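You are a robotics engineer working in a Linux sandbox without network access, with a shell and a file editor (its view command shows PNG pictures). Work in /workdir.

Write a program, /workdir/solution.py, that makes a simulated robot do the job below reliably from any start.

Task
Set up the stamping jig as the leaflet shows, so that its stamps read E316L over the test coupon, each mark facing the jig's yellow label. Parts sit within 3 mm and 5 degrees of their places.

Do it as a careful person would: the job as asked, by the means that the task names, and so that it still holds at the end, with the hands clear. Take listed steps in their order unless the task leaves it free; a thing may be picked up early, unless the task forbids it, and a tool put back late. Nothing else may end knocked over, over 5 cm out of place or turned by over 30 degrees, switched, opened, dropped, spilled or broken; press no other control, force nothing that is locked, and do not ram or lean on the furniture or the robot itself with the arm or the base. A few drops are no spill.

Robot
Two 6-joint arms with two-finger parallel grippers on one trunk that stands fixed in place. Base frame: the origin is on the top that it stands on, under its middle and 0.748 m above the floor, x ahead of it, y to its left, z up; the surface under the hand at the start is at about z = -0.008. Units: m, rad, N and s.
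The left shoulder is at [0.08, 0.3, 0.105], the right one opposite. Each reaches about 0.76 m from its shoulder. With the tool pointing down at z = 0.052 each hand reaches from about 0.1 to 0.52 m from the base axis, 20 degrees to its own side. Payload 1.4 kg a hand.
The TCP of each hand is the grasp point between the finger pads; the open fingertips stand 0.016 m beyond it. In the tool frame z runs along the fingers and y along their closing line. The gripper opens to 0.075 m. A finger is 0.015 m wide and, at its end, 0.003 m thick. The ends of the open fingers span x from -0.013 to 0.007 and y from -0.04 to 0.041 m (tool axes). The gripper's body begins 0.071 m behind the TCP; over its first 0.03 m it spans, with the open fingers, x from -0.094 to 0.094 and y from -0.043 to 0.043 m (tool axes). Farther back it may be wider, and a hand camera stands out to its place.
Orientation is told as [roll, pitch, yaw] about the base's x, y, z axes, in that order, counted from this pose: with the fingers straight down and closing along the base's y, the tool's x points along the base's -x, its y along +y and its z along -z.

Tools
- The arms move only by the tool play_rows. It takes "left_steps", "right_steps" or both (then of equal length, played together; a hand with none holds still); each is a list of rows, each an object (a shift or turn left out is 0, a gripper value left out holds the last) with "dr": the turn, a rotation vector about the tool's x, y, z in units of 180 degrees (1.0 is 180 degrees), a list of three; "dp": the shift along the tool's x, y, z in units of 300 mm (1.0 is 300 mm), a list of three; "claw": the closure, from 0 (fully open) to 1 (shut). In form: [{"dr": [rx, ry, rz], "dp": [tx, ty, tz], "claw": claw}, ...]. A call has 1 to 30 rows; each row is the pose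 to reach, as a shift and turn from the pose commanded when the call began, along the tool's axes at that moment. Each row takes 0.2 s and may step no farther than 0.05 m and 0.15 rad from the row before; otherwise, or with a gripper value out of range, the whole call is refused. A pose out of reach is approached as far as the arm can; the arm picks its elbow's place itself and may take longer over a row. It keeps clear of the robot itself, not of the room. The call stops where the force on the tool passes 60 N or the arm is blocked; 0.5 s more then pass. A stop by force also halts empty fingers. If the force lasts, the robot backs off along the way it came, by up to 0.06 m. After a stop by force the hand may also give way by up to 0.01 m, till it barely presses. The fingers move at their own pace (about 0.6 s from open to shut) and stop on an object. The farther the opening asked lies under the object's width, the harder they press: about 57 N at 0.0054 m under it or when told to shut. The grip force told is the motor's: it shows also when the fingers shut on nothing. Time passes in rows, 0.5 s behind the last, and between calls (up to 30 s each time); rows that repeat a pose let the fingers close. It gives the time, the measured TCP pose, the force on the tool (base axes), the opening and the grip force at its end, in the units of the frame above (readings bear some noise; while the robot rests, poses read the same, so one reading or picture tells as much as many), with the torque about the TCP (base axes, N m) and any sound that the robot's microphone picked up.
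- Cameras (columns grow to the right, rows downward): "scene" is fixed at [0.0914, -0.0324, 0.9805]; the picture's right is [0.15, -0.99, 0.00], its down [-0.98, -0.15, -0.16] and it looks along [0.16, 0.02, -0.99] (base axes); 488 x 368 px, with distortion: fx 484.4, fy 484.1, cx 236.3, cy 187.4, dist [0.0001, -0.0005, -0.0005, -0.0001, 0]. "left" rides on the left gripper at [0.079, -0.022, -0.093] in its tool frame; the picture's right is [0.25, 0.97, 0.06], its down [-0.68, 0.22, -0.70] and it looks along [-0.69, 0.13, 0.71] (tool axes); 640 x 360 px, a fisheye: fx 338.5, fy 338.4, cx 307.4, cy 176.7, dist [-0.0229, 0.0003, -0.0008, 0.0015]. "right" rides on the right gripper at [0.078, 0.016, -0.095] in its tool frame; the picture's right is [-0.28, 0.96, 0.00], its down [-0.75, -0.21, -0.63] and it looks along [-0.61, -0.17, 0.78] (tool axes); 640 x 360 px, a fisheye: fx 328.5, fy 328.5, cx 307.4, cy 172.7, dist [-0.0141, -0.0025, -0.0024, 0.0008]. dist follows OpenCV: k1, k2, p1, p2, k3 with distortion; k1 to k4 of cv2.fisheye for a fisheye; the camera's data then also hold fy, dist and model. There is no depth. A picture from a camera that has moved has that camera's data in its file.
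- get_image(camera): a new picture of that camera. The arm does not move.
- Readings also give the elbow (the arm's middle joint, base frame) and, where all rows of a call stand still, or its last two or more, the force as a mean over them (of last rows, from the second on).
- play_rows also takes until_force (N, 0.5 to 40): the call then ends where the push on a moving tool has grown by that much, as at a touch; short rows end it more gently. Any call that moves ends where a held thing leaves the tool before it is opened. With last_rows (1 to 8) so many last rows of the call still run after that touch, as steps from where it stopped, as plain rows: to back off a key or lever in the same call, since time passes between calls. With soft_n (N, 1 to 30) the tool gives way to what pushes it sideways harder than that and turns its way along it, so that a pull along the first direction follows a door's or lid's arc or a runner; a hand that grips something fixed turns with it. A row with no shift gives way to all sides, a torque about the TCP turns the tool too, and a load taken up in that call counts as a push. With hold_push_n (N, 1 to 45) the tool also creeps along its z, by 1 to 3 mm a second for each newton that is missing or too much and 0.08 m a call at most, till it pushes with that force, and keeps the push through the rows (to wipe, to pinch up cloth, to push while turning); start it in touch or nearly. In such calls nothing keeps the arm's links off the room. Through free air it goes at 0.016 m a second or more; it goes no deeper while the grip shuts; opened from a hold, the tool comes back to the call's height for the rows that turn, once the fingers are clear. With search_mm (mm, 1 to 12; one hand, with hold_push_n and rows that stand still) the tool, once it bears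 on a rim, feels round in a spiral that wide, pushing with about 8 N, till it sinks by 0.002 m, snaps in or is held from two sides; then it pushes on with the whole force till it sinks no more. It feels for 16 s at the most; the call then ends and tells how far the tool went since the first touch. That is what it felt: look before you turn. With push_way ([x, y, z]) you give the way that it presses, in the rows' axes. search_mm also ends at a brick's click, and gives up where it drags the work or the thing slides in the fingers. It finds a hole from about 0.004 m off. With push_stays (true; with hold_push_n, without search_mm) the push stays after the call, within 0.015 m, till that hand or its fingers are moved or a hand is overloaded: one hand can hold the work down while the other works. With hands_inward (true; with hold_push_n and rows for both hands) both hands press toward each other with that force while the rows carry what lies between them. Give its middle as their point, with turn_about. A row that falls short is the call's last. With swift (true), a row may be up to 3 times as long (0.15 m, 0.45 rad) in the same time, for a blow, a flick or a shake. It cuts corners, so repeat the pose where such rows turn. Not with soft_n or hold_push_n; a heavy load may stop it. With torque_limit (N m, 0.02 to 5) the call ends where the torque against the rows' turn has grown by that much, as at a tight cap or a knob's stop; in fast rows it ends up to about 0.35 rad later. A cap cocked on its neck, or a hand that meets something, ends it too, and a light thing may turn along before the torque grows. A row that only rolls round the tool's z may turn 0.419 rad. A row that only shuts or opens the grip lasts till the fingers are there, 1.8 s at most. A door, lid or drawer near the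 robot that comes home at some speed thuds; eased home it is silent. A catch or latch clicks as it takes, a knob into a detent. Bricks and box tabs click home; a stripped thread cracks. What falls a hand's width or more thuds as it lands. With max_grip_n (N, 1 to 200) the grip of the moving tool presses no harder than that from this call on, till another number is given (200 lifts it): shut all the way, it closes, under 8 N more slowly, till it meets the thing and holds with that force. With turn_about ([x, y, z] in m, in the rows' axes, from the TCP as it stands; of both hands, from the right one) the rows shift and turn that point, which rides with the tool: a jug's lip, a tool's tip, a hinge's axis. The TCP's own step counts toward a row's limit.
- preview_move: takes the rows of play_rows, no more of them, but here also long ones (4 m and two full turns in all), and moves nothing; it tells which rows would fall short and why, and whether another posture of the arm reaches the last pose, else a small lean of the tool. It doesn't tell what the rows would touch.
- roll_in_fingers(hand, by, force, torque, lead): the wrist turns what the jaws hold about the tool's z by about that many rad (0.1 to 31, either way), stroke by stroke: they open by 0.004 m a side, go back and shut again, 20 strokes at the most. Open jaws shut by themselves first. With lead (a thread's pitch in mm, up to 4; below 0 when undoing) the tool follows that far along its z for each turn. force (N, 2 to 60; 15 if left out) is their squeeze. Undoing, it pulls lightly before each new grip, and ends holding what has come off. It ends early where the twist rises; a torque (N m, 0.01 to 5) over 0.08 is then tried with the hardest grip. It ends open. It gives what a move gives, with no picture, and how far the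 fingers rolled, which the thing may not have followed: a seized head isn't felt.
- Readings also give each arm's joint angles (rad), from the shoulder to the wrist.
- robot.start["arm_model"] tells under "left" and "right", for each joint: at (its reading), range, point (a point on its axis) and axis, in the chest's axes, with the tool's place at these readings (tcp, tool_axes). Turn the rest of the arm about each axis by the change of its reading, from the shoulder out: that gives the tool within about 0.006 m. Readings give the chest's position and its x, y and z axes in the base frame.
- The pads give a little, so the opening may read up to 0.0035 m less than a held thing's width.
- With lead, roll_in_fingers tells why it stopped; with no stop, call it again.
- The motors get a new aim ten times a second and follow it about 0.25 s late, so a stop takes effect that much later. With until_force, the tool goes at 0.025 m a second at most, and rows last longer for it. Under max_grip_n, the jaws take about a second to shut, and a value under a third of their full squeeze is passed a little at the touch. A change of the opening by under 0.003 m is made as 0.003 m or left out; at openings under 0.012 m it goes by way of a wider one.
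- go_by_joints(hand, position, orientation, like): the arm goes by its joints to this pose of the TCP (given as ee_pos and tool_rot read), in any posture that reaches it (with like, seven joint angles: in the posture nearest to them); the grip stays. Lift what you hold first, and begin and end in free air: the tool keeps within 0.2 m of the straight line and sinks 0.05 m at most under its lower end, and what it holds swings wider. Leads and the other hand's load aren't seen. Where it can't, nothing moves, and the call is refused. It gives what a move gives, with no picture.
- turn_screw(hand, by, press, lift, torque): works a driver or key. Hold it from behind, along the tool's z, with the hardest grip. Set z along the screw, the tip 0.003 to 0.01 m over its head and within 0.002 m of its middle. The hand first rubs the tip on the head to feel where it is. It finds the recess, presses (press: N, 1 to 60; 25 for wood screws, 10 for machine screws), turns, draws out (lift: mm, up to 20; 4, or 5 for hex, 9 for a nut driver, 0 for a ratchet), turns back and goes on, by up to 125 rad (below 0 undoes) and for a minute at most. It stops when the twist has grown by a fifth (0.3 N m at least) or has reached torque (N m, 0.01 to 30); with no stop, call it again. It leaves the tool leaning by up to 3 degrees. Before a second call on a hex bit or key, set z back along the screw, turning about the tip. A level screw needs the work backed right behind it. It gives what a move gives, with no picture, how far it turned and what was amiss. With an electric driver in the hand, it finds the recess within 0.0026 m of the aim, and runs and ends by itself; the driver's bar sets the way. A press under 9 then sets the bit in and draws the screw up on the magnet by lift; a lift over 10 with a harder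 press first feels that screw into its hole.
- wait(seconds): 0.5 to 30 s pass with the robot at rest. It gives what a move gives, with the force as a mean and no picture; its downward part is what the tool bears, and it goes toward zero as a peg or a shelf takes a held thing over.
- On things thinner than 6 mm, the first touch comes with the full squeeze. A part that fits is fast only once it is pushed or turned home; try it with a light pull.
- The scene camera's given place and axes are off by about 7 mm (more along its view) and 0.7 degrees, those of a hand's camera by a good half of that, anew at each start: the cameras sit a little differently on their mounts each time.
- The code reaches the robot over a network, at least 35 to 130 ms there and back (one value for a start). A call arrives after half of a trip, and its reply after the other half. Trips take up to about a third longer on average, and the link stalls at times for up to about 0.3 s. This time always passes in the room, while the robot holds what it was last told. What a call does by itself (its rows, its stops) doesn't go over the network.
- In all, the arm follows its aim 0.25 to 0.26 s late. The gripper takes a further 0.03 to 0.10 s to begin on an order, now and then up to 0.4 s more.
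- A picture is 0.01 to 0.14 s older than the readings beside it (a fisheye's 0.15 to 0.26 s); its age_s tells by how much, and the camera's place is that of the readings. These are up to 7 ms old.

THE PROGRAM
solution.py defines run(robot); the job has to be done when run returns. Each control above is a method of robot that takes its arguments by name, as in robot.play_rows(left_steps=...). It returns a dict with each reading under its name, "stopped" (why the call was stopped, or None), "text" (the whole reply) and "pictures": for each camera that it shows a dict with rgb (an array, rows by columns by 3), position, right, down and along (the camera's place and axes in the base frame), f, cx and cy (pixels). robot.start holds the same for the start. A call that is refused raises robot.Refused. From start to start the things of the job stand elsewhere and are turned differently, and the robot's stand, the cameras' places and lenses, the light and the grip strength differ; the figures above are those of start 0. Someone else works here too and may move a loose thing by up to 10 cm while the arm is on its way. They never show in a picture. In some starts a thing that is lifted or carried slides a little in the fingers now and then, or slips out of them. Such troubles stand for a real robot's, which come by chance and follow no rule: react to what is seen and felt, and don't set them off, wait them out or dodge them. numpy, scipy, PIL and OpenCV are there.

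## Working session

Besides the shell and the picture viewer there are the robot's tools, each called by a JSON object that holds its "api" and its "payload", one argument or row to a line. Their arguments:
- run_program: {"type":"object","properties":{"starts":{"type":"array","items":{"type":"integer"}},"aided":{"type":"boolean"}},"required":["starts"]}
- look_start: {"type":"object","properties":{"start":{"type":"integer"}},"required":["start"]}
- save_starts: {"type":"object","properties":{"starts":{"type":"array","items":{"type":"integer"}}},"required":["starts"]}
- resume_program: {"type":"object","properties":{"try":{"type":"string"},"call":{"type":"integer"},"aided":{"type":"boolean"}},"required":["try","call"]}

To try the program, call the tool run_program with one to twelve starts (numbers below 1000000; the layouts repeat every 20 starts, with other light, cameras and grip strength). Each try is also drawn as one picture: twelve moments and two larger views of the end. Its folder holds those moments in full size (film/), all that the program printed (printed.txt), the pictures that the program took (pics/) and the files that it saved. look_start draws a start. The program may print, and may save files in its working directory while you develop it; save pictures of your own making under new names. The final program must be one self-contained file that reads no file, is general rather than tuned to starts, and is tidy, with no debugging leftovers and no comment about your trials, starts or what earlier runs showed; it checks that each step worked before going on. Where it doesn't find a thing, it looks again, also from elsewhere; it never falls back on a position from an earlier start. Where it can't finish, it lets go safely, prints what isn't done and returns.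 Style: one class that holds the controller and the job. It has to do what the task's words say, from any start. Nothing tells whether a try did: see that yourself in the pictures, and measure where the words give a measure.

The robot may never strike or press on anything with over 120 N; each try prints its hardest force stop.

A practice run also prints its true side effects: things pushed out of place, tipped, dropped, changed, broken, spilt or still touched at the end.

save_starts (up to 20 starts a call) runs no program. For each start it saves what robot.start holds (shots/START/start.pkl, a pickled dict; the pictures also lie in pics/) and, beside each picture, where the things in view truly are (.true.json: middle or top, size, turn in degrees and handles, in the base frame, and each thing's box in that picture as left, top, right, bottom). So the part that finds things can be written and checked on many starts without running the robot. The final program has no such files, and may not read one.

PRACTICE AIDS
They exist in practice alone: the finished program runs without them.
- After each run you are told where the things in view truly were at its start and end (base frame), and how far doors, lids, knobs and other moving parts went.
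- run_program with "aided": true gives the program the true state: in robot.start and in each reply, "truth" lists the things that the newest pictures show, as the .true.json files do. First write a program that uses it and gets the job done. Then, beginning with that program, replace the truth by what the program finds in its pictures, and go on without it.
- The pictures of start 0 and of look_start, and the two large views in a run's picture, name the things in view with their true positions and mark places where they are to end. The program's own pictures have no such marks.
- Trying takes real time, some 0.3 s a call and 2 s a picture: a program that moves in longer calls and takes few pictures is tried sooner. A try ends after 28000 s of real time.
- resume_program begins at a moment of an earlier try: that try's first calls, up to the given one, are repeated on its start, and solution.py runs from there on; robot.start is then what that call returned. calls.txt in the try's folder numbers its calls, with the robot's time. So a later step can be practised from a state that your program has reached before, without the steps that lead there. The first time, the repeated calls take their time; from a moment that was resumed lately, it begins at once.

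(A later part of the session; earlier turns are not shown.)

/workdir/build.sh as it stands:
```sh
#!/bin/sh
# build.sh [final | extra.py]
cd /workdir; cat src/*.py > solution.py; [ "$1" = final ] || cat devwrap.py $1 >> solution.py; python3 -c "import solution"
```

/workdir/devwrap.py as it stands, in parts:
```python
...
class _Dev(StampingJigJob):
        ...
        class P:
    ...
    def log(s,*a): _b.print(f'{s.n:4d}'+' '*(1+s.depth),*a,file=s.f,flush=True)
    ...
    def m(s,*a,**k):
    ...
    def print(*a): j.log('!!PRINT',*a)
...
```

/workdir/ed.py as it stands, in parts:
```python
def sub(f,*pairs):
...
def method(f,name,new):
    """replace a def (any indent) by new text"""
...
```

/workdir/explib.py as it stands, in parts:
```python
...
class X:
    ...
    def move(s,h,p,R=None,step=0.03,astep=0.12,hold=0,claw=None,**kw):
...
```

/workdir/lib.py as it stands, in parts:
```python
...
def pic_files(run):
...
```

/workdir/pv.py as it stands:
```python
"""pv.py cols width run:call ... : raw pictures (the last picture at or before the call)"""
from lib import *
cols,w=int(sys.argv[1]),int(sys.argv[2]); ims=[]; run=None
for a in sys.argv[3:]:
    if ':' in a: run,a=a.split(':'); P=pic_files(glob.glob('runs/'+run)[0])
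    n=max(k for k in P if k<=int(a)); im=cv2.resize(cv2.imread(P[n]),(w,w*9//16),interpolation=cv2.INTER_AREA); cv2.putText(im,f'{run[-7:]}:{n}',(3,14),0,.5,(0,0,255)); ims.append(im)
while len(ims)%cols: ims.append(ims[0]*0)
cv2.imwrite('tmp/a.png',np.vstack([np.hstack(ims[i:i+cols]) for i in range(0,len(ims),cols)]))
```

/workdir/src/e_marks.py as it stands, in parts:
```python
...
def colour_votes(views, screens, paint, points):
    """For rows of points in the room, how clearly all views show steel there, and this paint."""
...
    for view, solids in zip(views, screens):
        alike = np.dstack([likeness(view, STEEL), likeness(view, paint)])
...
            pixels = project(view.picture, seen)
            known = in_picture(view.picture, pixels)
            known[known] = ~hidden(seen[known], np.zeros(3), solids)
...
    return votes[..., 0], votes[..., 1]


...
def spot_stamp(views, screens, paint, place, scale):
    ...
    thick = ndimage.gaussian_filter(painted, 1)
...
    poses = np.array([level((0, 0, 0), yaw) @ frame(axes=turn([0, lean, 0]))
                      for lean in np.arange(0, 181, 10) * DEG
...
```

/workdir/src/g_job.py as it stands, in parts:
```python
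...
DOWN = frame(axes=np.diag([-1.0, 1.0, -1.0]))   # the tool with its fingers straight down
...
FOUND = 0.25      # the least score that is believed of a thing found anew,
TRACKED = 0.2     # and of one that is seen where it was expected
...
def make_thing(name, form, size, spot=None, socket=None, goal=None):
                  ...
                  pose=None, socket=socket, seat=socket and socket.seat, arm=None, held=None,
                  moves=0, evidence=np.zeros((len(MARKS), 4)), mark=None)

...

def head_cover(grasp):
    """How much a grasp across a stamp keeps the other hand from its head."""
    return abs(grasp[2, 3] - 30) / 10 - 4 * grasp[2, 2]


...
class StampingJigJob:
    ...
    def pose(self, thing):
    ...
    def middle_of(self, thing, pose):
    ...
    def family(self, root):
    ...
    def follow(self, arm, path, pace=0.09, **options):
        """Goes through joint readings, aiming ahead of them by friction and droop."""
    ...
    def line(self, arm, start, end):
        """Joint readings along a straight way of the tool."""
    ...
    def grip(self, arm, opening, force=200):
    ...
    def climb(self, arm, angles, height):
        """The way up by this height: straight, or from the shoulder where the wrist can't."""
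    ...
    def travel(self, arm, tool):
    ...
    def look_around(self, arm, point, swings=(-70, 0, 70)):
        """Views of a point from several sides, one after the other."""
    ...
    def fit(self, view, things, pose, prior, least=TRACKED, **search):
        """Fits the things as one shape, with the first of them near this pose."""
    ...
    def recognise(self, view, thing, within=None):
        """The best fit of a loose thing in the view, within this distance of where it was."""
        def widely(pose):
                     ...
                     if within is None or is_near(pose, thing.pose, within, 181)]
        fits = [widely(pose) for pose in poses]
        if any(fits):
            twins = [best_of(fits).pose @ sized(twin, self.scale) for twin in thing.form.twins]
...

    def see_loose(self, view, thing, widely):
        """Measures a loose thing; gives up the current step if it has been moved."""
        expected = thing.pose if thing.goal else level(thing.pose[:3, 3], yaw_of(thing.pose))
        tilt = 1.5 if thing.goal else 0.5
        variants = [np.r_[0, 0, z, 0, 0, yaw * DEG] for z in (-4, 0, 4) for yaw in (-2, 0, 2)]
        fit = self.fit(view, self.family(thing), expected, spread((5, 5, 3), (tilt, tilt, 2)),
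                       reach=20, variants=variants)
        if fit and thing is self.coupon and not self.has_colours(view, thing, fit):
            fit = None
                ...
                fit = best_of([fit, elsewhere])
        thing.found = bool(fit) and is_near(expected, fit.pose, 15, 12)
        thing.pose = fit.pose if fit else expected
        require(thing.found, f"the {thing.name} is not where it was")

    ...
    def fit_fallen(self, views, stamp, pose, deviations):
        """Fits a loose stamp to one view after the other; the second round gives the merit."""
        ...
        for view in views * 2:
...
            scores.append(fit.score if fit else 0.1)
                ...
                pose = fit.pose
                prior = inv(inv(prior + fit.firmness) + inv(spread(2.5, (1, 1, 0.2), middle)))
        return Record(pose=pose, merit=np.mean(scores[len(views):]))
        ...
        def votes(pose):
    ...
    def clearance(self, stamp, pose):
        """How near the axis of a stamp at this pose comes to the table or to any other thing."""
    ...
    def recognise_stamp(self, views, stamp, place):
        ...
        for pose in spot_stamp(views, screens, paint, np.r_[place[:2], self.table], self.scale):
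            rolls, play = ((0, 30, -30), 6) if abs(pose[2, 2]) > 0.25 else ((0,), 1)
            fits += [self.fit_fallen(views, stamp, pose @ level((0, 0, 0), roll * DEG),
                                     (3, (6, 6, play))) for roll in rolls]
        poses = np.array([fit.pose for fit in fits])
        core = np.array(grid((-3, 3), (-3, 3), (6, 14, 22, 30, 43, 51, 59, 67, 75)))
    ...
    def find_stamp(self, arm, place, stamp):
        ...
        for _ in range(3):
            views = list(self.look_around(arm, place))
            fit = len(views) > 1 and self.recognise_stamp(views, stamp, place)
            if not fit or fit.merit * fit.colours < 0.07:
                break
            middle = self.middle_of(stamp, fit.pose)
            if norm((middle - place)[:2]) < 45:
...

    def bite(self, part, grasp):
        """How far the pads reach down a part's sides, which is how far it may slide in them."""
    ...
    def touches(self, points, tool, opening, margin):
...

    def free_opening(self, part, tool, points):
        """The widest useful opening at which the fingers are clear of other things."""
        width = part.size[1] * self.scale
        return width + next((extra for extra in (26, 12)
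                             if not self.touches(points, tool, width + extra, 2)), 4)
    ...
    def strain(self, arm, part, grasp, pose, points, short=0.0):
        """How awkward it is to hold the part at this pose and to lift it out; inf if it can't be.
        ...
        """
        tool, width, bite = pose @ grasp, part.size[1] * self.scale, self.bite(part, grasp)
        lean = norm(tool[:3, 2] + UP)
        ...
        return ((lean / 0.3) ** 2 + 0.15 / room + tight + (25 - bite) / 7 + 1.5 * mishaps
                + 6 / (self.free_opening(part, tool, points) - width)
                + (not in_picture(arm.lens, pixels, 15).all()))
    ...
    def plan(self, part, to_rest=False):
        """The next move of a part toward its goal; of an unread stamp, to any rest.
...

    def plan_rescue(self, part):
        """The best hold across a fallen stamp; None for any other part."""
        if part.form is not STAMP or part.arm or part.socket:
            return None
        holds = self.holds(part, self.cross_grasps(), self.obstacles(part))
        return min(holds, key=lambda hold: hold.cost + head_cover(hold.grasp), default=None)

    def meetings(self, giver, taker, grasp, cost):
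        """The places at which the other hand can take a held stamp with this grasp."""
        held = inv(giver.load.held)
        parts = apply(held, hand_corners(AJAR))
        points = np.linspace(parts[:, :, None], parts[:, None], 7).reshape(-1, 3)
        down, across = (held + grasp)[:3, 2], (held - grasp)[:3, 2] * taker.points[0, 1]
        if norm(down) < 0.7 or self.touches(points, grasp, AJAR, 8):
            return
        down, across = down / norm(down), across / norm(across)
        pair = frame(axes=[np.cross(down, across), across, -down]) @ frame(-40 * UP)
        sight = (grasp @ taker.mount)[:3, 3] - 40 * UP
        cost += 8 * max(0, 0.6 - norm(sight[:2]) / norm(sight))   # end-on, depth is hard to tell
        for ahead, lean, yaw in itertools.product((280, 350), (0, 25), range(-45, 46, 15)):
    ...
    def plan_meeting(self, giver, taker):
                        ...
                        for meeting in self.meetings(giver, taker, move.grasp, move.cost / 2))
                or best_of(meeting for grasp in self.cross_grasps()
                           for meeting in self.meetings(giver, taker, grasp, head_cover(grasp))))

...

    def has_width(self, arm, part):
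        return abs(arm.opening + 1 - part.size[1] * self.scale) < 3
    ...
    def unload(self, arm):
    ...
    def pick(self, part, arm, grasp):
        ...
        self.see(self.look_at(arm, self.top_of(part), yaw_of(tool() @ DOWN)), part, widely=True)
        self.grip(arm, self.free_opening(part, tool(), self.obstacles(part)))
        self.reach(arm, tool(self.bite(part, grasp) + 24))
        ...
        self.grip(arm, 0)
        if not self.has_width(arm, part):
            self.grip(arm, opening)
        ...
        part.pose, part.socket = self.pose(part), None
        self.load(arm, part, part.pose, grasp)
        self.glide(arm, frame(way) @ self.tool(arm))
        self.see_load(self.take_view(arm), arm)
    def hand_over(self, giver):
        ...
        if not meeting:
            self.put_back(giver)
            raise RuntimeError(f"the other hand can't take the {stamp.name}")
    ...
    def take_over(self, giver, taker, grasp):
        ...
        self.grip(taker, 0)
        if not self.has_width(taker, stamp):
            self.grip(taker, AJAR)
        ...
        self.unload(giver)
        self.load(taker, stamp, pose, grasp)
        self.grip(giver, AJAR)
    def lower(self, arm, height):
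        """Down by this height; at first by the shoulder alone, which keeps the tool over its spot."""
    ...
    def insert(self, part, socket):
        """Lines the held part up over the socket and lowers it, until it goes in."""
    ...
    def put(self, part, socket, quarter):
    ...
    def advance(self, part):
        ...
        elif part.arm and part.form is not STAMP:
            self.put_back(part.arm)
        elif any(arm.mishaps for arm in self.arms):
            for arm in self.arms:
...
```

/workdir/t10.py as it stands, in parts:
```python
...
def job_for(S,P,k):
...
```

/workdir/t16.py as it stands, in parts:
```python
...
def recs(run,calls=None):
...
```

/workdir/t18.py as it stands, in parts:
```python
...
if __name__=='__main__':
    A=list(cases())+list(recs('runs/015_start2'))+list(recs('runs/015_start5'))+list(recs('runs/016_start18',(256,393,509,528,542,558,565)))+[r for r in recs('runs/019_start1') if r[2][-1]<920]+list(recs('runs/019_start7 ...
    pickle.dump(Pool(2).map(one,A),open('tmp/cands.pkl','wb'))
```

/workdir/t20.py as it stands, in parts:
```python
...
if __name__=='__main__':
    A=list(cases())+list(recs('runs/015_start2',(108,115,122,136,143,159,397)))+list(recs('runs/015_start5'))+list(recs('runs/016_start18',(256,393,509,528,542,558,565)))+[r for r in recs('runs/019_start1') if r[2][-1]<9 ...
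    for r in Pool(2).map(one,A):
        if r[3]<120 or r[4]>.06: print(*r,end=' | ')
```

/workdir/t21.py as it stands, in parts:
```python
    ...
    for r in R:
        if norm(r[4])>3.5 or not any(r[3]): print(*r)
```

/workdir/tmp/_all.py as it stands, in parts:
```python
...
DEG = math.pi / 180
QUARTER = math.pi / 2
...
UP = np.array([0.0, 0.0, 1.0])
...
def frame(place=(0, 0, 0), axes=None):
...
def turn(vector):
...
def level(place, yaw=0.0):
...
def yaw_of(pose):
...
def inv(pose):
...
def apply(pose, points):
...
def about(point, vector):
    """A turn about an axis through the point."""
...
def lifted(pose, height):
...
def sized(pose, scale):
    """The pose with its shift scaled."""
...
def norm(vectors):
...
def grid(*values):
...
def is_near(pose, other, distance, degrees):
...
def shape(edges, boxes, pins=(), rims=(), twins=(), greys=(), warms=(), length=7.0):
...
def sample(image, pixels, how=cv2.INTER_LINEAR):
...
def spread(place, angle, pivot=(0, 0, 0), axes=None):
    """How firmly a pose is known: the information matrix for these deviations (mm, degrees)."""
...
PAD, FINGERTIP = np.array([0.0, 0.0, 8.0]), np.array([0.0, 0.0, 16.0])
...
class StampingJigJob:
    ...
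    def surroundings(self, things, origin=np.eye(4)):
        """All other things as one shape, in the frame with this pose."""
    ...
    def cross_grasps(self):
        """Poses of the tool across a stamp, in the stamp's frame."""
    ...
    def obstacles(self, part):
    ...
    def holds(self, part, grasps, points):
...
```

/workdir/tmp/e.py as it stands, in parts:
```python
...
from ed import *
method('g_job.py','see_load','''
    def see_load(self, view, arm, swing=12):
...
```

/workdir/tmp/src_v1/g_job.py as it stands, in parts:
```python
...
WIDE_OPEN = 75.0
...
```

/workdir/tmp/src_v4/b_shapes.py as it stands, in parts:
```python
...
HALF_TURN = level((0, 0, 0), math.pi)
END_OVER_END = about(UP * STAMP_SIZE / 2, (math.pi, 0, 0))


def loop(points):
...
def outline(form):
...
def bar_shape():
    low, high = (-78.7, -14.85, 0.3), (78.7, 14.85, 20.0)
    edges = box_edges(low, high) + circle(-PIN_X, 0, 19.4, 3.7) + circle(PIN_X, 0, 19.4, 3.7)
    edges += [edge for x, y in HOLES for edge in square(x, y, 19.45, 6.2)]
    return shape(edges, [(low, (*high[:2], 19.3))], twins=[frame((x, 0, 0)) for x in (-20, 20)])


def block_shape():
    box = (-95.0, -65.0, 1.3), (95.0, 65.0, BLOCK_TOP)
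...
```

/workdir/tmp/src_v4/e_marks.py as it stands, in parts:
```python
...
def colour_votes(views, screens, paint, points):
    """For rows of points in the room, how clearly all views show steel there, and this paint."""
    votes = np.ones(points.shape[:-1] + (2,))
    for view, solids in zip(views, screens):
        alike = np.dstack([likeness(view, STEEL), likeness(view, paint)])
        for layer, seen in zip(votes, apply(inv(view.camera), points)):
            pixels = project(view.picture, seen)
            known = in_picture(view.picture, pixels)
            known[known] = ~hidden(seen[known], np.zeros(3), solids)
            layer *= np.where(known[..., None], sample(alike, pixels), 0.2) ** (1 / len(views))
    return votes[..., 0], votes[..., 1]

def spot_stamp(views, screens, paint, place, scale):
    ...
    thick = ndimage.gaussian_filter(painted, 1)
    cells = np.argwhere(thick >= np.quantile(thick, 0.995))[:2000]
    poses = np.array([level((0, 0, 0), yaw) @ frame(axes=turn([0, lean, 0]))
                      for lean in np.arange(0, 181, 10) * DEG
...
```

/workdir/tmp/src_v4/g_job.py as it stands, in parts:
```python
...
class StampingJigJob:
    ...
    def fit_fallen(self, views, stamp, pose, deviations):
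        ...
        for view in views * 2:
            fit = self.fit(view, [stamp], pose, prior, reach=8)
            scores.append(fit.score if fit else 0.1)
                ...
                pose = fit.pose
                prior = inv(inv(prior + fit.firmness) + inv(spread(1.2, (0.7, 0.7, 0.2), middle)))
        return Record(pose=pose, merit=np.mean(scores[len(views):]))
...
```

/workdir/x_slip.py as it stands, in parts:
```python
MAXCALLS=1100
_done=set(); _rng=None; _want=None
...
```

View /workdir/tmp/a.png

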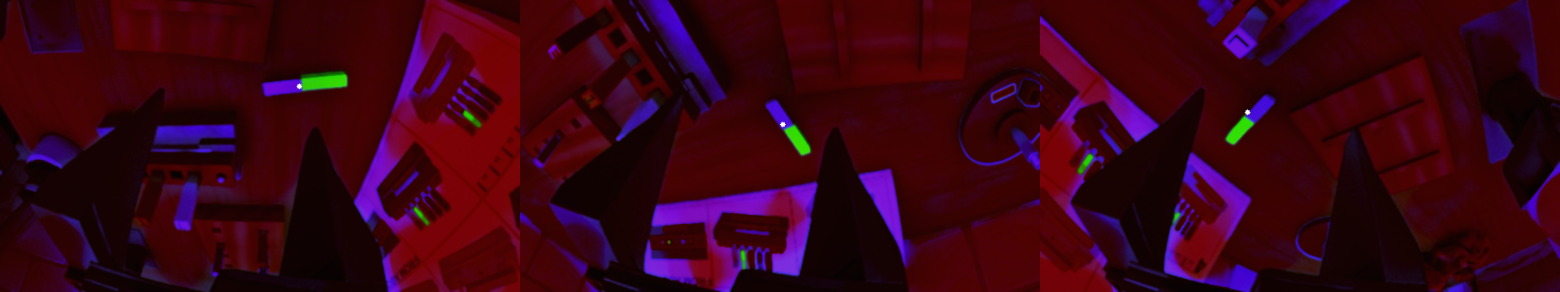

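```bash
cd /workdir && python3 - <<'EOF'
from ed import *
sub('e_marks.py','''    cells = np.argwhere(thick >= np.quantile(thick, 0.995))[:2000]
''','''    cells = np.column_stack(np.unravel_index(np.argsort(-thick, None)[:1000], thick.shape))
''',
'''    votes = np.ones(points.shape[:-1] + (2,))
''','''    votes, unseen = np.ones(points.shape[:-1] + (2,)), np.ones(points.shape[:-1], bool)
''',
'''        for layer, seen in zip(votes, apply(inv(view.camera), points)):
''','''        for row, seen in enumerate(apply(inv(view.camera), points)):
''',
'''            layer *= np.where(known[..., None], sample(alike, pixels), 0.2) ** (1 / len(views))
''','''            votes[row] *= np.where(known[..., None], sample(alike, pixels), 0.2) ** (1 / len(views))
            unseen[row] &= ~known
    votes[unseen] = 0.08
''')
sub('g_job.py','inv(spread(1.2, (0.7, 0.7, 0.2), middle))','inv(spread(2.5, (1, 1, 0.2), middle))',
'fit = self.fit(view, [stamp], pose, prior, reach=8)','fit = self.fit(view, [stamp], pose, prior, reach=10)')
sub('/workdir/t20.py',"+list(recs('runs/019_start7',(230,402,411,421)))","+list(recs('runs/019_start7',(230,402,411,421)))+list(recs('runs/021_start5',(301,312,322,341,363,735,794,804,814,824,834)))",
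"recs('runs/015_start2')","recs('runs/015_start2',(108,115,122,136,143,159,397))",
"print(*r)","print(*r,end=' | ')")
EOF
time python3 t20.py
```

```text
0120 82 3 60 0.27 0.38 err 7 off 54 | 0120 104 E 45 0.12 0.27 err 8 off 41 | 0120 126 L 94 0.21 0.43 err 8 off 94 | 0120 149 6 88 0.22 0.34 err 5 off 87 | 0120 172 1 39 0.2 0.32 err 8 off 33 | 01212 82 6 72 0.29 0.35 err 3 off 69 | 01212 105 1 42 0.19 0.33 err 4 off 39 | 01212 126 E 72 0.18 0.39 err 4 off 69 | 01212 148 L 97 0.12 0.32 err 9 off 90 | 01212 171 3 102 0.07 0.39 err 4 off 101 | 0122 80 3 61 0.18 0.41 err 4 off 59 | 0122 103 6 48 0.18 0.4 err 5 off 47 | 0122 126 E 68 0.16 0.39 err 6 off 68 | 0122 171 L 95 0.08 0.2 err 121 off 20 | 0125 81 L 91 0.24 0.36 err 9 off 88 | 0125 104 3 140 0.2 0.41 err 7 off 137 | 0125 127 E 116 0.11 0.36 err 9 off 109 | 0125 149 1 109 0.12 0.32 err 10 off 113 | 0125 170 6 111 0.28 0.4 err 10 off 108 | 0152 108 1 9 0.21 0.44 err 5 off 8 | 0152 115 1 63 0.17 0.42 err 4 off 62 | 0152 122 1 82 0.1 0.38 err 2 off 85 | 0152 397 1 467 0.07 0.3 err 400 off 70 | 0155 73 L 51 0.23 0.35 err 12 off 39 | 01618 256 L 8 0.27 0.38 err 4 off 5 | 01618 393 E 85 0.14 0.3 err 10 off 94 | 01618 509 E 74 0.23 0.41 err 10 off 83 | 0191 324 1 96 0.07 0.2 err 182 off 107 | 0191 374 1 187 0.12 0.27 err 222 off 57 | 0191 540 1 96 0.06 0.2 err 184 off 110 | 0191 550 1 170 0.1 0.31 err 25 off 163 | 0191 562 1 13 0.21 0.33 err 4 off 17 | 0191 772 3 74 0.26 0.46 err 11 off 79 | 0191 781 3 5 0.27 0.51 err 6 off 1 | 0191 846 6 4 0.25 0.51 err 3 off 4 | 0191 905 3 33 0.24 0.44 err 6 off 39 | 0191 917 3 32 0.25 0.45 err 6 off 37 | 0197 230 L 4 0.26 0.36 err 4 off 0 | 0197 402 E 3 0.14 0.42 err 2 off 2 | 0197 411 E 111 0.02 0.16 err 187 off 131 | 0215 301 6 55 0.29 0.37 err 7 off 60 | 0215 735 6 38 0.22 0.29 err 11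 off 46 | 0215 794 6 74 0.2 0.36 err 10 off 64 | 0215 804 6 10 0.09 0.18 err 14 off 5 | 0215 824 6 27 0.16 0.28 err 14 off 35 | 0215 834 6 19 0.16 0.31 err 12 off 12 | 
real	3m35.446s
user	6m47.369s
sys	0m3.496s
```

```bash
cd /workdir && python3 - <<'EOF'
from ed import *
sub('g_job.py','''            rolls, play = ((0, 30, -30), 6) if abs(pose[2, 2]) > 0.25 else ((0,), 1)
            fits += [self.fit_fallen(views, stamp, pose @ level((0, 0, 0), roll * DEG),
                                     (3, (6, 6, play))) for roll in rolls]
''','''            if abs(pose[2, 2]) > 0.25:
                starts = [(UP * roll * DEG, (6, 6, 6)) for roll in (0, 30, -30)]
            else:
                starts = [((0, 0, 0), (6, 6, 1)), ((0, pose[2, 2], 0), (6, 1.5, 1))]
            fits += [self.fit_fallen(views, stamp, pose @ about(UP * 50, vector), (3, play))
                     for vector, play in starts]
''')
EOF
cat > tmc.py <<'EOF'
"""share of random lying stamps that can be rescued"""
from tplan import *
from multiprocessing import Pool
def cases(s,n=25):
    j=setup(s); rng=np.random.default_rng(s)
    for p in (j.coupon,j.bar): p.socket,p.seat=p.goal,p.goal.seat
    W=[x for x in j.stamps if x.goal]; home={x.name:x.socket for x in W}
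    while n:
        order=rng.permutation(5); k=rng.integers(5)
        for i,o in enumerate(order): x=W[o]; x.socket=x.goal if i<k else home[x.name]; x.seat=x.socket.seat
        st=W[order[k]]; a=rng.random(); c=(j.pose(st)[:3,3]*a+j.jig.pose[:3,3]*(1-a))+np.r_[rng.normal(0,70,2)-[15,0],0]; c[2]=j.table+6*j.scale
        st.socket=None; st.found=True; st.pose=level(c,rng.random()*6.28)@frame(axes=turn([0,QUARTER,0]))@frame(-40*j.scale*UP)
        if j.clearance(st,st.pose)<5.5: continue
        n-=1; yield j,st,c
def one(s): return [(c[0],c[1],bool(j.plan_rescue(st))) for j,st,c in cases(s)]
if __name__=='__main__':
    R=np.array(sum(Pool(2).map(one,range(20)),[])); print(R[:,2].mean())
    for a,b in ((-100,80),(80,130),(130,200),(200,300),(300,400),(400,450),(450,700)): m=(R[:,0]>a)&(R[:,0]<=b); print(a,b,m.sum(),R[m,2].mean().round(2))
EOF
time python3 tmc.py
```

```text
0.948
-100 80 10 0.9
80 130 51 0.96
130 200 141 0.96
200 300 155 0.94
300 400 95 0.95
400 450 38 0.92
450 700 10 1.0
real	0m10.867s
user	0m19.690s
sys	0m0.092s
```

```bash
cd /workdir && cat > tmc2.py <<'EOF'
from tmc import *
def one(s):
    R=[]
    for j,st,c in cases(s,100):
        if j.plan_rescue(st): continue
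        pts=j.obstacles(st); r=[]
        for skews in ((-20,20),(-40,40),(-55,55)):
            G=[inv(st.pose)@about(apply(st.pose@g,PAD+UP*3),UP*k*DEG)@st.pose@g for g in j.cross_grasps() for k in skews]
            r.append(bool(j.holds(st,G,pts)))
        G=[level((0,0,0),k*DEG)@g for g in j.cross_grasps() for k in (-25,25)]; r.append(bool(j.holds(st,G,pts)))
        ax=st.pose@np.array([(0,0,z*j.scale,1) for z in range(4,80,6)]).T; gaps=(j.surroundings([st]).solids@ax).max(1).min(0)
        R.append([*r,gaps.min(),gaps.max(),c[0],c[1]])
    return R
if __name__=='__main__':
    R=np.array(sum(Pool(2).map(one,range(20)),[])); print(len(R),np.maximum.accumulate(R[:,:4],1).mean(0),R[:,3].mean()); print(R[~R[:,:4].any(1)][:,4:].round().astype(int).tolist())
EOF
time python3 tmc2.py
```

```text
125 [0.74 0.94 0.95 0.97] 0.896
[[6, 15, 311, 7], [10, 13, 300, -88], [11, 15, 314, -78], [9, 10, 269, -21]]
real	0m57.496s
user	1m44.537s
sys	0m0.089s
```

```bash
cd /workdir && cp -r src tmp/src_v5 && cat > tmp/e.py <<'EOF'
import sys; sys.path.insert(0,'/workdir')
from ed import *
sub('b_shapes.py','''END_OVER_END = about(UP * STAMP_SIZE / 2, (math.pi, 0, 0))
''','''END_OVER_END = about(UP * STAMP_SIZE / 2, (math.pi, 0, 0))
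ON_ITS_SIDE = about(UP * BAR_SIZE / 2, (QUARTER, 0, 0))
''','''    edges = box_edges(low, high) + circle(-PIN_X, 0, 19.4, 3.7) + circle(PIN_X, 0, 19.4, 3.7)
    edges += [edge for x, y in HOLES for edge in square(x, y, 19.45, 6.2)]
    return shape(edges, [(low, (*high[:2], 19.3))], twins=[frame((x, 0, 0)) for x in (-20, 20)])
''','''    edges = box_edges(low, high)
    for z in (0.2, 19.45):
        edges += circle(-PIN_X, 0, z, 3.7) + circle(PIN_X, 0, z, 3.7)
        edges += [edge for x, y in HOLES for edge in square(x, y, z, 6.2)]
    return shape(edges, [(low, (*high[:2], 19.3))], twins=[frame((x, 0, 0)) for x in (-20, 20)])
''')
sub('g_job.py',
'''        fits = [widely(pose) for pose in poses]
''','''        if thing is self.bar and within is None:
            poses += [pose @ sized(ON_ITS_SIDE, self.scale) for pose in poses if pose[2, 2] > 0.7]
        fits = [widely(pose) for pose in poses]
''',
'''                  moves=0, evidence''','''                  home=None, moves=0, evidence''',
'''    def see_loose(self, view, thing, widely):
        """Measures a loose thing; gives up the current step if it has been moved."""
        expected = thing.pose if thing.goal else level(thing.pose[:3, 3], yaw_of(thing.pose))
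        tilt = 1.5 if thing.goal else 0.5
        variants = [np.r_[0, 0, z, 0, 0, yaw * DEG] for z in (-4, 0, 4) for yaw in (-2, 0, 2)]
        fit = self.fit(view, self.family(thing), expected, spread((5, 5, 3), (tilt, tilt, 2)),
                       reach=20, variants=variants)
''','''    def track(self, view, thing, least=TRACKED):
        """Fits a loose thing near where it was; the jig and the block stand level."""
        expected = thing.pose if thing.goal else level(thing.pose[:3, 3], yaw_of(thing.pose))
        tilt = 1.5 if thing.goal else 0.5
        variants = [np.r_[0, 0, z, 0, 0, yaw * DEG] for z in (-4, 0, 4) for yaw in (-2, 0, 2)]
        return self.fit(view, self.family(thing), expected, spread((5, 5, 3), (tilt, tilt, 2)),
                        least, reach=20, variants=variants)

    def see_loose(self, view, thing, widely):
        """Measures a loose thing; gives up the current step if it has been moved."""
        fit = self.track(view, thing)
''',
'''        thing.found = bool(fit) and is_near(expected, fit.pose, 15, 12)
        thing.pose = fit.pose if fit else expected
''','''        thing.found = bool(fit) and is_near(thing.pose, fit.pose, 15, 12)
        if fit:
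            thing.pose = fit.pose
''',
'''            views = list(self.look_around(arm, place))
''','''            views = list(self.look_around(arm, place))
            for view, holder in grid(views, (self.jig, self.block)):
                if fit := self.track(view, holder, FOUND):
                    holder.pose = fit.pose
''',
'''        width = part.size[1] * self.scale
        return width + next(''','''        return width + next(''',
'def free_opening(self, part, tool, points):','def free_opening(self, width, tool, points):',
'tool, width, bite = pose @ grasp, part.size[1] * self.scale, self.bite(part, grasp)','tool, width, bite = pose @ grasp, self.width(part, grasp), self.bite(part, grasp)',
'6 / (self.free_opening(part, tool, points) - width)','6 / (self.free_opening(width, tool, points) - width)',
'''    def bite(self, part, grasp):''','''    def width(self, part, grasp):
        """The part's width between the pads."""
        return part.size[2 if abs(grasp[2, 1]) > 0.7 else 1] * self.scale

    def bite(self, part, grasp):''',
'for grasp in self.cross_grasps()\n','for grasp in self.cross_grasps(stamp)\n',
'self.grip(arm, self.free_opening(part, tool(), self.obstacles(part)))','self.grip(arm, self.free_opening(self.width(part, grasp), tool(), self.obstacles(part)))',
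'if not self.has_width(arm, part):','if not self.has_width(arm, part, grasp):',
'if not self.has_width(taker, stamp):','if not self.has_width(taker, stamp, grasp):',
'''        self.load(arm, part, part.pose, grasp)
''','''        if part.home is None:
            part.home = part.pose
        self.load(arm, part, part.pose)
''',
'self.load(taker, stamp, pose, grasp)','self.load(taker, stamp, pose)',
'''            self.put_back(part.arm)
        elif any''','''            self.lay_down(part.arm)
        elif any''')
method('g_job.py','cross_grasps','''
    def cross_grasps(self, part):
        """Further poses of the tool, for a part that has fallen: along it, and from its sides."""
        if part.form is not STAMP:
            return [frame((along, 0, 0)) @ about(UP * part.size * self.scale / 2, (roll, 0, 0)) @ grasp
                    for along, roll, grasp in grid((-40, 0, 40), (-QUARTER, 0, QUARTER),
                                                   self.grasps(part))]
        tilts = np.outer((-1, 1), (60, 75, 90, 105, 120)).ravel() * DEG
        return [level(UP * height * self.scale, quarter * QUARTER) @ DOWN
                @ frame(axes=turn([0, tilt, 0])) @ frame(-PAD - UP * (3 + 6 * abs(math.cos(tilt))))
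                for quarter, height, tilt in grid(range(4), range(12, 69, 14), tilts)]
''')
sub('g_job.py','''def head_cover(grasp):
    """How much a grasp across a stamp keeps the other hand from its head."""
    return abs(grasp[2, 3] - 30) / 10 - 4 * grasp[2, 2]
''','''def drawback(part, grasp):
    """How far a grasp is off a part's middle, or keeps the other hand from a stamp's head."""
    if part.form is STAMP:
        return abs(grasp[2, 3] - 30) / 10 - 4 * grasp[2, 2]
    return abs(grasp[0, 3]) / 5
''','self.meetings(giver, taker, grasp, head_cover(grasp))','self.meetings(giver, taker, grasp, drawback(stamp, grasp))')
method('g_job.py','plan_rescue','''
    def plan_rescue(self, part):
        """The best hold on a fallen part; if need be askew, so that it turns as the fingers shut."""
        def is_astride(hold):
            tool = part.pose @ hold.grasp
            opening = self.free_opening(self.width(part, hold.grasp), tool, points)
            return not self.touches(outline(part.form) * self.scale, hold.grasp, opening, 1.5)

        if part.arm or part.socket:
            return None
        points, upward = self.obstacles(part), part.pose[2, :3]
        lengthwise = np.eye(3)[part.size.argmax()]
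        for skew in np.array([0 * upward, 20 * upward, 20 * lengthwise, 38 * upward]) * DEG:
            grasps = [about(apply(grasp, PAD), side * skew) @ grasp
                      for grasp in self.cross_grasps(part) for side in (-1, 1)]
            if holds := list(filter(is_astride, self.holds(part, grasps, points))):
                return min(holds, key=lambda hold: hold.cost + drawback(part, hold.grasp))
        return None
''')
method('g_job.py','has_width','''
    def has_width(self, arm, part, grasp):
        return abs(arm.opening + 1 - self.width(part, grasp)) < 3
''')
method('g_job.py','load','''
    def load(self, arm, part, pose):
        """Notes that the fingers have shut on a part, which squares and centres it between them."""
        held = inv(self.tool(arm)) @ pose
        side = max(np.vstack([held[:3, :3].T, -held[:3, :3].T]), key=lambda normal: normal[1])
        axis = np.cross(side, [0, 1, 0])
        held = about(PAD, axis / np.sinc(math.asin(norm(axis)) / math.pi)) @ held
        held[1, 3] = 0
        arm.load, part.arm, part.held, part.found = part, arm, held, True
''')
method('g_job.py','let_go','''
    def let_go(self, arm, back=0):
        """Opens the fingers, draws them back by so much, and lifts them clear."""
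        part, tool = arm.load, self.tool(arm)
        opening = self.free_opening(self.width(part, inv(part.held)), tool, self.obstacles(part))
        self.unload(arm)
        self.grip(arm, max(opening, arm.opening + 4))
        path = self.line(arm, tool, tool @ frame(-back * UP)) if back else [arm.angles]
        self.follow(arm, path[:-1] + self.climb(arm, path[-1], 45), pace=0.05)
        self.grip(arm, WIDE_OPEN)
''')
method('g_job.py','put_back','''
    def lay_down(self, arm):
        """Lays the coupon or the bar where it first lay, to be taken anew.

        One that is held on its side is set on an edge, leaning so that it comes to lie flat.
        Failing that, and for a stamp, it goes back to where it was taken.
        """
        part, grasp = arm.load, inv(arm.load.held)
        tipped, points = abs(grasp[2, 1]) > 0.7, self.obstacles(part)
        poses = [lifted(part.home, 8 * tipped) @ level((0, 0, 0), yaw)
                 @ about(UP * part.size * self.scale / 2, (roll * DEG, 0, 0))
                 for yaw, roll in grid((0, math.pi), (-132, -48, 48, 132) if tipped else (0,))]
        costs = [self.strain(arm, part, grasp, pose, points) for pose in poses]
        pose = part.pose
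        if part.form is not STAMP and min(costs) < math.inf:
            pose, part.pose = poses[np.argmin(costs)], part.home
        self.travel(arm, lifted(pose @ grasp, 20))
        self.lower(arm, 20)
        self.let_go(arm, back=30)
        part.found = False

    def put_back(self, arm):
        """Stands a held stamp in a free socket, or else lays down what is held."""
        if move := self.plan(arm.load, to_rest=True):
            with contextlib.suppress(RuntimeError):
                self.put(arm.load, move.socket, move.quarter)
        if arm.load:
            self.lay_down(arm)
''')
EOF
python3 tmp/e.py && ./build.sh && cat > t24.py <<'EOF'
from t10 import *
from multiprocessing import Pool
def one(a):
    run,n=a; S=pickle.load(open(run+'/states.pkl','rb')); P=pic_files(run)
    j,(v,),_=job_for([S[n]],[P[n]],'E'); j.calibrated=True; j.bar.pose=None; t=S[n]['truth']['guide bar']; c=np.array(t['centre'])*1000
    f=j.recognise(v,j.bar)
    return f"{n}: "+(f"{f.score:.2f} e{norm(j.middle_of(j.bar,f.pose)-c):.0f} {'side' if abs(f.pose[2,2])<.7 else 'flat'}" if f else '-')
if __name__=='__main__':
  for run in sys.argv[1:]:
    run='runs/'+run; A=[(run,int(l.split()[0])) for l in open(run+'/log.txt') if 'recognise guide bar' in l][:20]
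    print(run,*Pool(2).map(one,A),sep=' | ')
EOF
time python3 t24.py 019_start4 019_start8 019_start1 019_start7; sed -i 's/cases(s)\]/cases(s,60)]/' tmc.py; time python3 tmc.py | head -1
```

```text
runs/019_start4 | 62: 0.56 e20 flat | 65: 0.62 e19 flat | 169: 0.44 e13 side | 172: 0.27 e470 flat | 176: - | 181: 0.53 e13 side | 184: 0.51 e40 side | 187: 0.41 e11 side | 190: 0.50 e13 side | 193: 0.34 e86 flat | 196: 0.43 e12 side | 200: - | 203: - | 209: 0.59 e13 side | 212: 0.52 e11 side | 215: 0.28 e506 side | 218: 0.55 e12 side | 221: 0.53 e12 side | 230: 0.49 e14 side | 233: 0.35 e96 flat
runs/019_start8 | 65: 0.50 e14 flat | 68: 0.52 e14 flat | 222: 0.30 e10 side | 225: 0.60 e10 side | 228: 0.42 e9 side | 234: 0.44 e11 side | 237: 0.54 e12 side | 240: - | 246: 0.49 e12 side | 249: 0.50 e67 side | 252: 0.40 e10 side | 256: - | 259: - | 263: 0.36 e10 side | 266: - | 269: 0.38 e9 side | 273: 0.48 e9 side | 276: 0.34 e9 side | 280: 0.41 e9 side | 283: 0.59 e15 side
runs/019_start1 | 62: 0.51 e3 flat | 65: 0.56 e3 flat | 193: 0.52 e10 side | 196: 0.42 e3 flat
runs/019_start7 | 61: 0.60 e11 flat | 64: 0.62 e10 flat | 165: 0.63 e9 flat | 168: 0.62 e10 flat
0.995
real	0m48.218s
user	1m27.906s
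sys	0m0.839s

real	0m56.770s
user	1m41.869s
sys	0m0.080s
```

```bash
cd /workdir && python3 - <<'EOF'
from ed import *
sub('g_job.py','''            poses += [pose @ sized(ON_ITS_SIDE, self.scale) for pose in poses if pose[2, 2] > 0.7]
''','''            roll = sized(ON_ITS_SIDE, self.scale)
            poses += [pose @ (roll if pose[2, 2] > 0.7 else inv(roll)) for pose in poses]
''')
EOF
./lg.sh 019_start1 190 197; python3 t24.py $(ls runs | grep '^02[01]') | sed 's/runs.//' | tr '\n' ' '; python3 pv.py 2 640 019_start1:193 196
```

```text
 193 recognise bar [0.13, 0.52, 0.32, 0.17, 0.08, 0.4, 0.38] [196. 108.1 13.1 -3.7 -8.5 -44.]
 196 recognise bar [0.42, 0.41, 0.12, 0.11, 0.04, 0.35, 0.31] [193.2 105.6 12.9 -11.3 -5. -45.]
 196 plan bar ('left', 4.7, 'pins', 0, 'tilt', 10, 'k', 0) 0.1
 197 PICK bar
020_start10 | 61: 0.61 e15 flat | 64: 0.58 e12 flat 020_start11 | 62: 0.55 e12 flat | 65: 0.60 e12 flat 020_start13 | 62: 0.60 e19 flat | 65: 0.62 e18 flat 020_start14 | 73: 0.53 e4 flat | 76: 0.56 e4 flat 020_start15 | 64: 0.56 e7 flat | 67: 0.56 e7 flat 020_start16 | 72: 0.54 e14 flat | 75: 0.53 e15 flat 020_start17 | 72: 0.52 e12 flat | 75: 0.53 e12 flat 020_start19 | 66: 0.63 e7 flat | 69: 0.63 e6 flat 021_start1 | 61: 0.51 e4 flat | 64: 0.55 e4 flat 021_start13 | 62: 0.61 e17 flat | 65: 0.63 e16 flat 021_start18 | 62: 0.59 e21 flat | 65: 0.62 e21 flat 021_start19 | 66: 0.64 e9 flat | 69: 0.59 e9 flat 021_start3 | 62: 0.61 e10 flat | 65: 0.57 e10 flat 021_start5 | 62: 0.45 e9 flat | 65: 0.51 e9 flat 021_start6 | 73: 0.46 e11 flat | 76: 0.47 e9 flat | 190: 0.51 e10 flat | 193: 0.48 e10 flat 021_start9 | 62: 0.60 e9 flat | 65: 0.58 e8 flat 
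```

View /workdir/tmp/a.png

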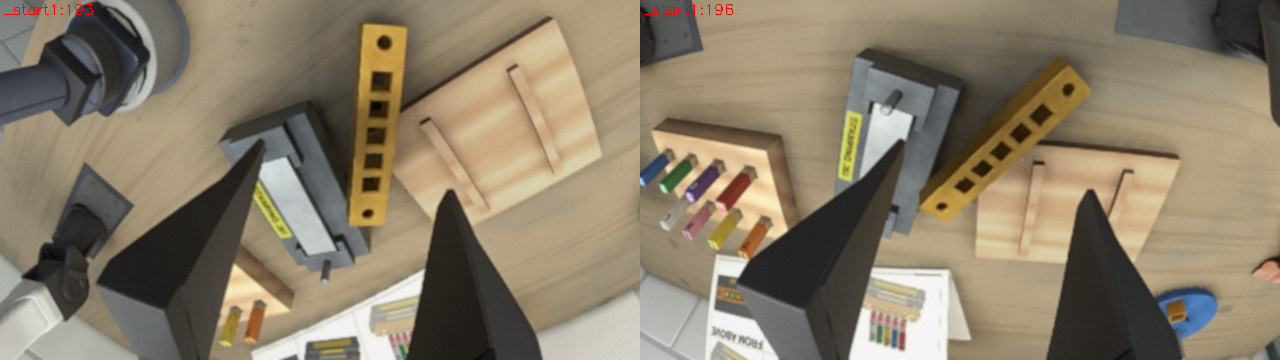

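```bash
cd /workdir && sed -i 's/^MAXCALLS=1100/MAXCALLS=1200/' x_slip.py && ./build.sh x_slip.py
```

```text
(no output)
```

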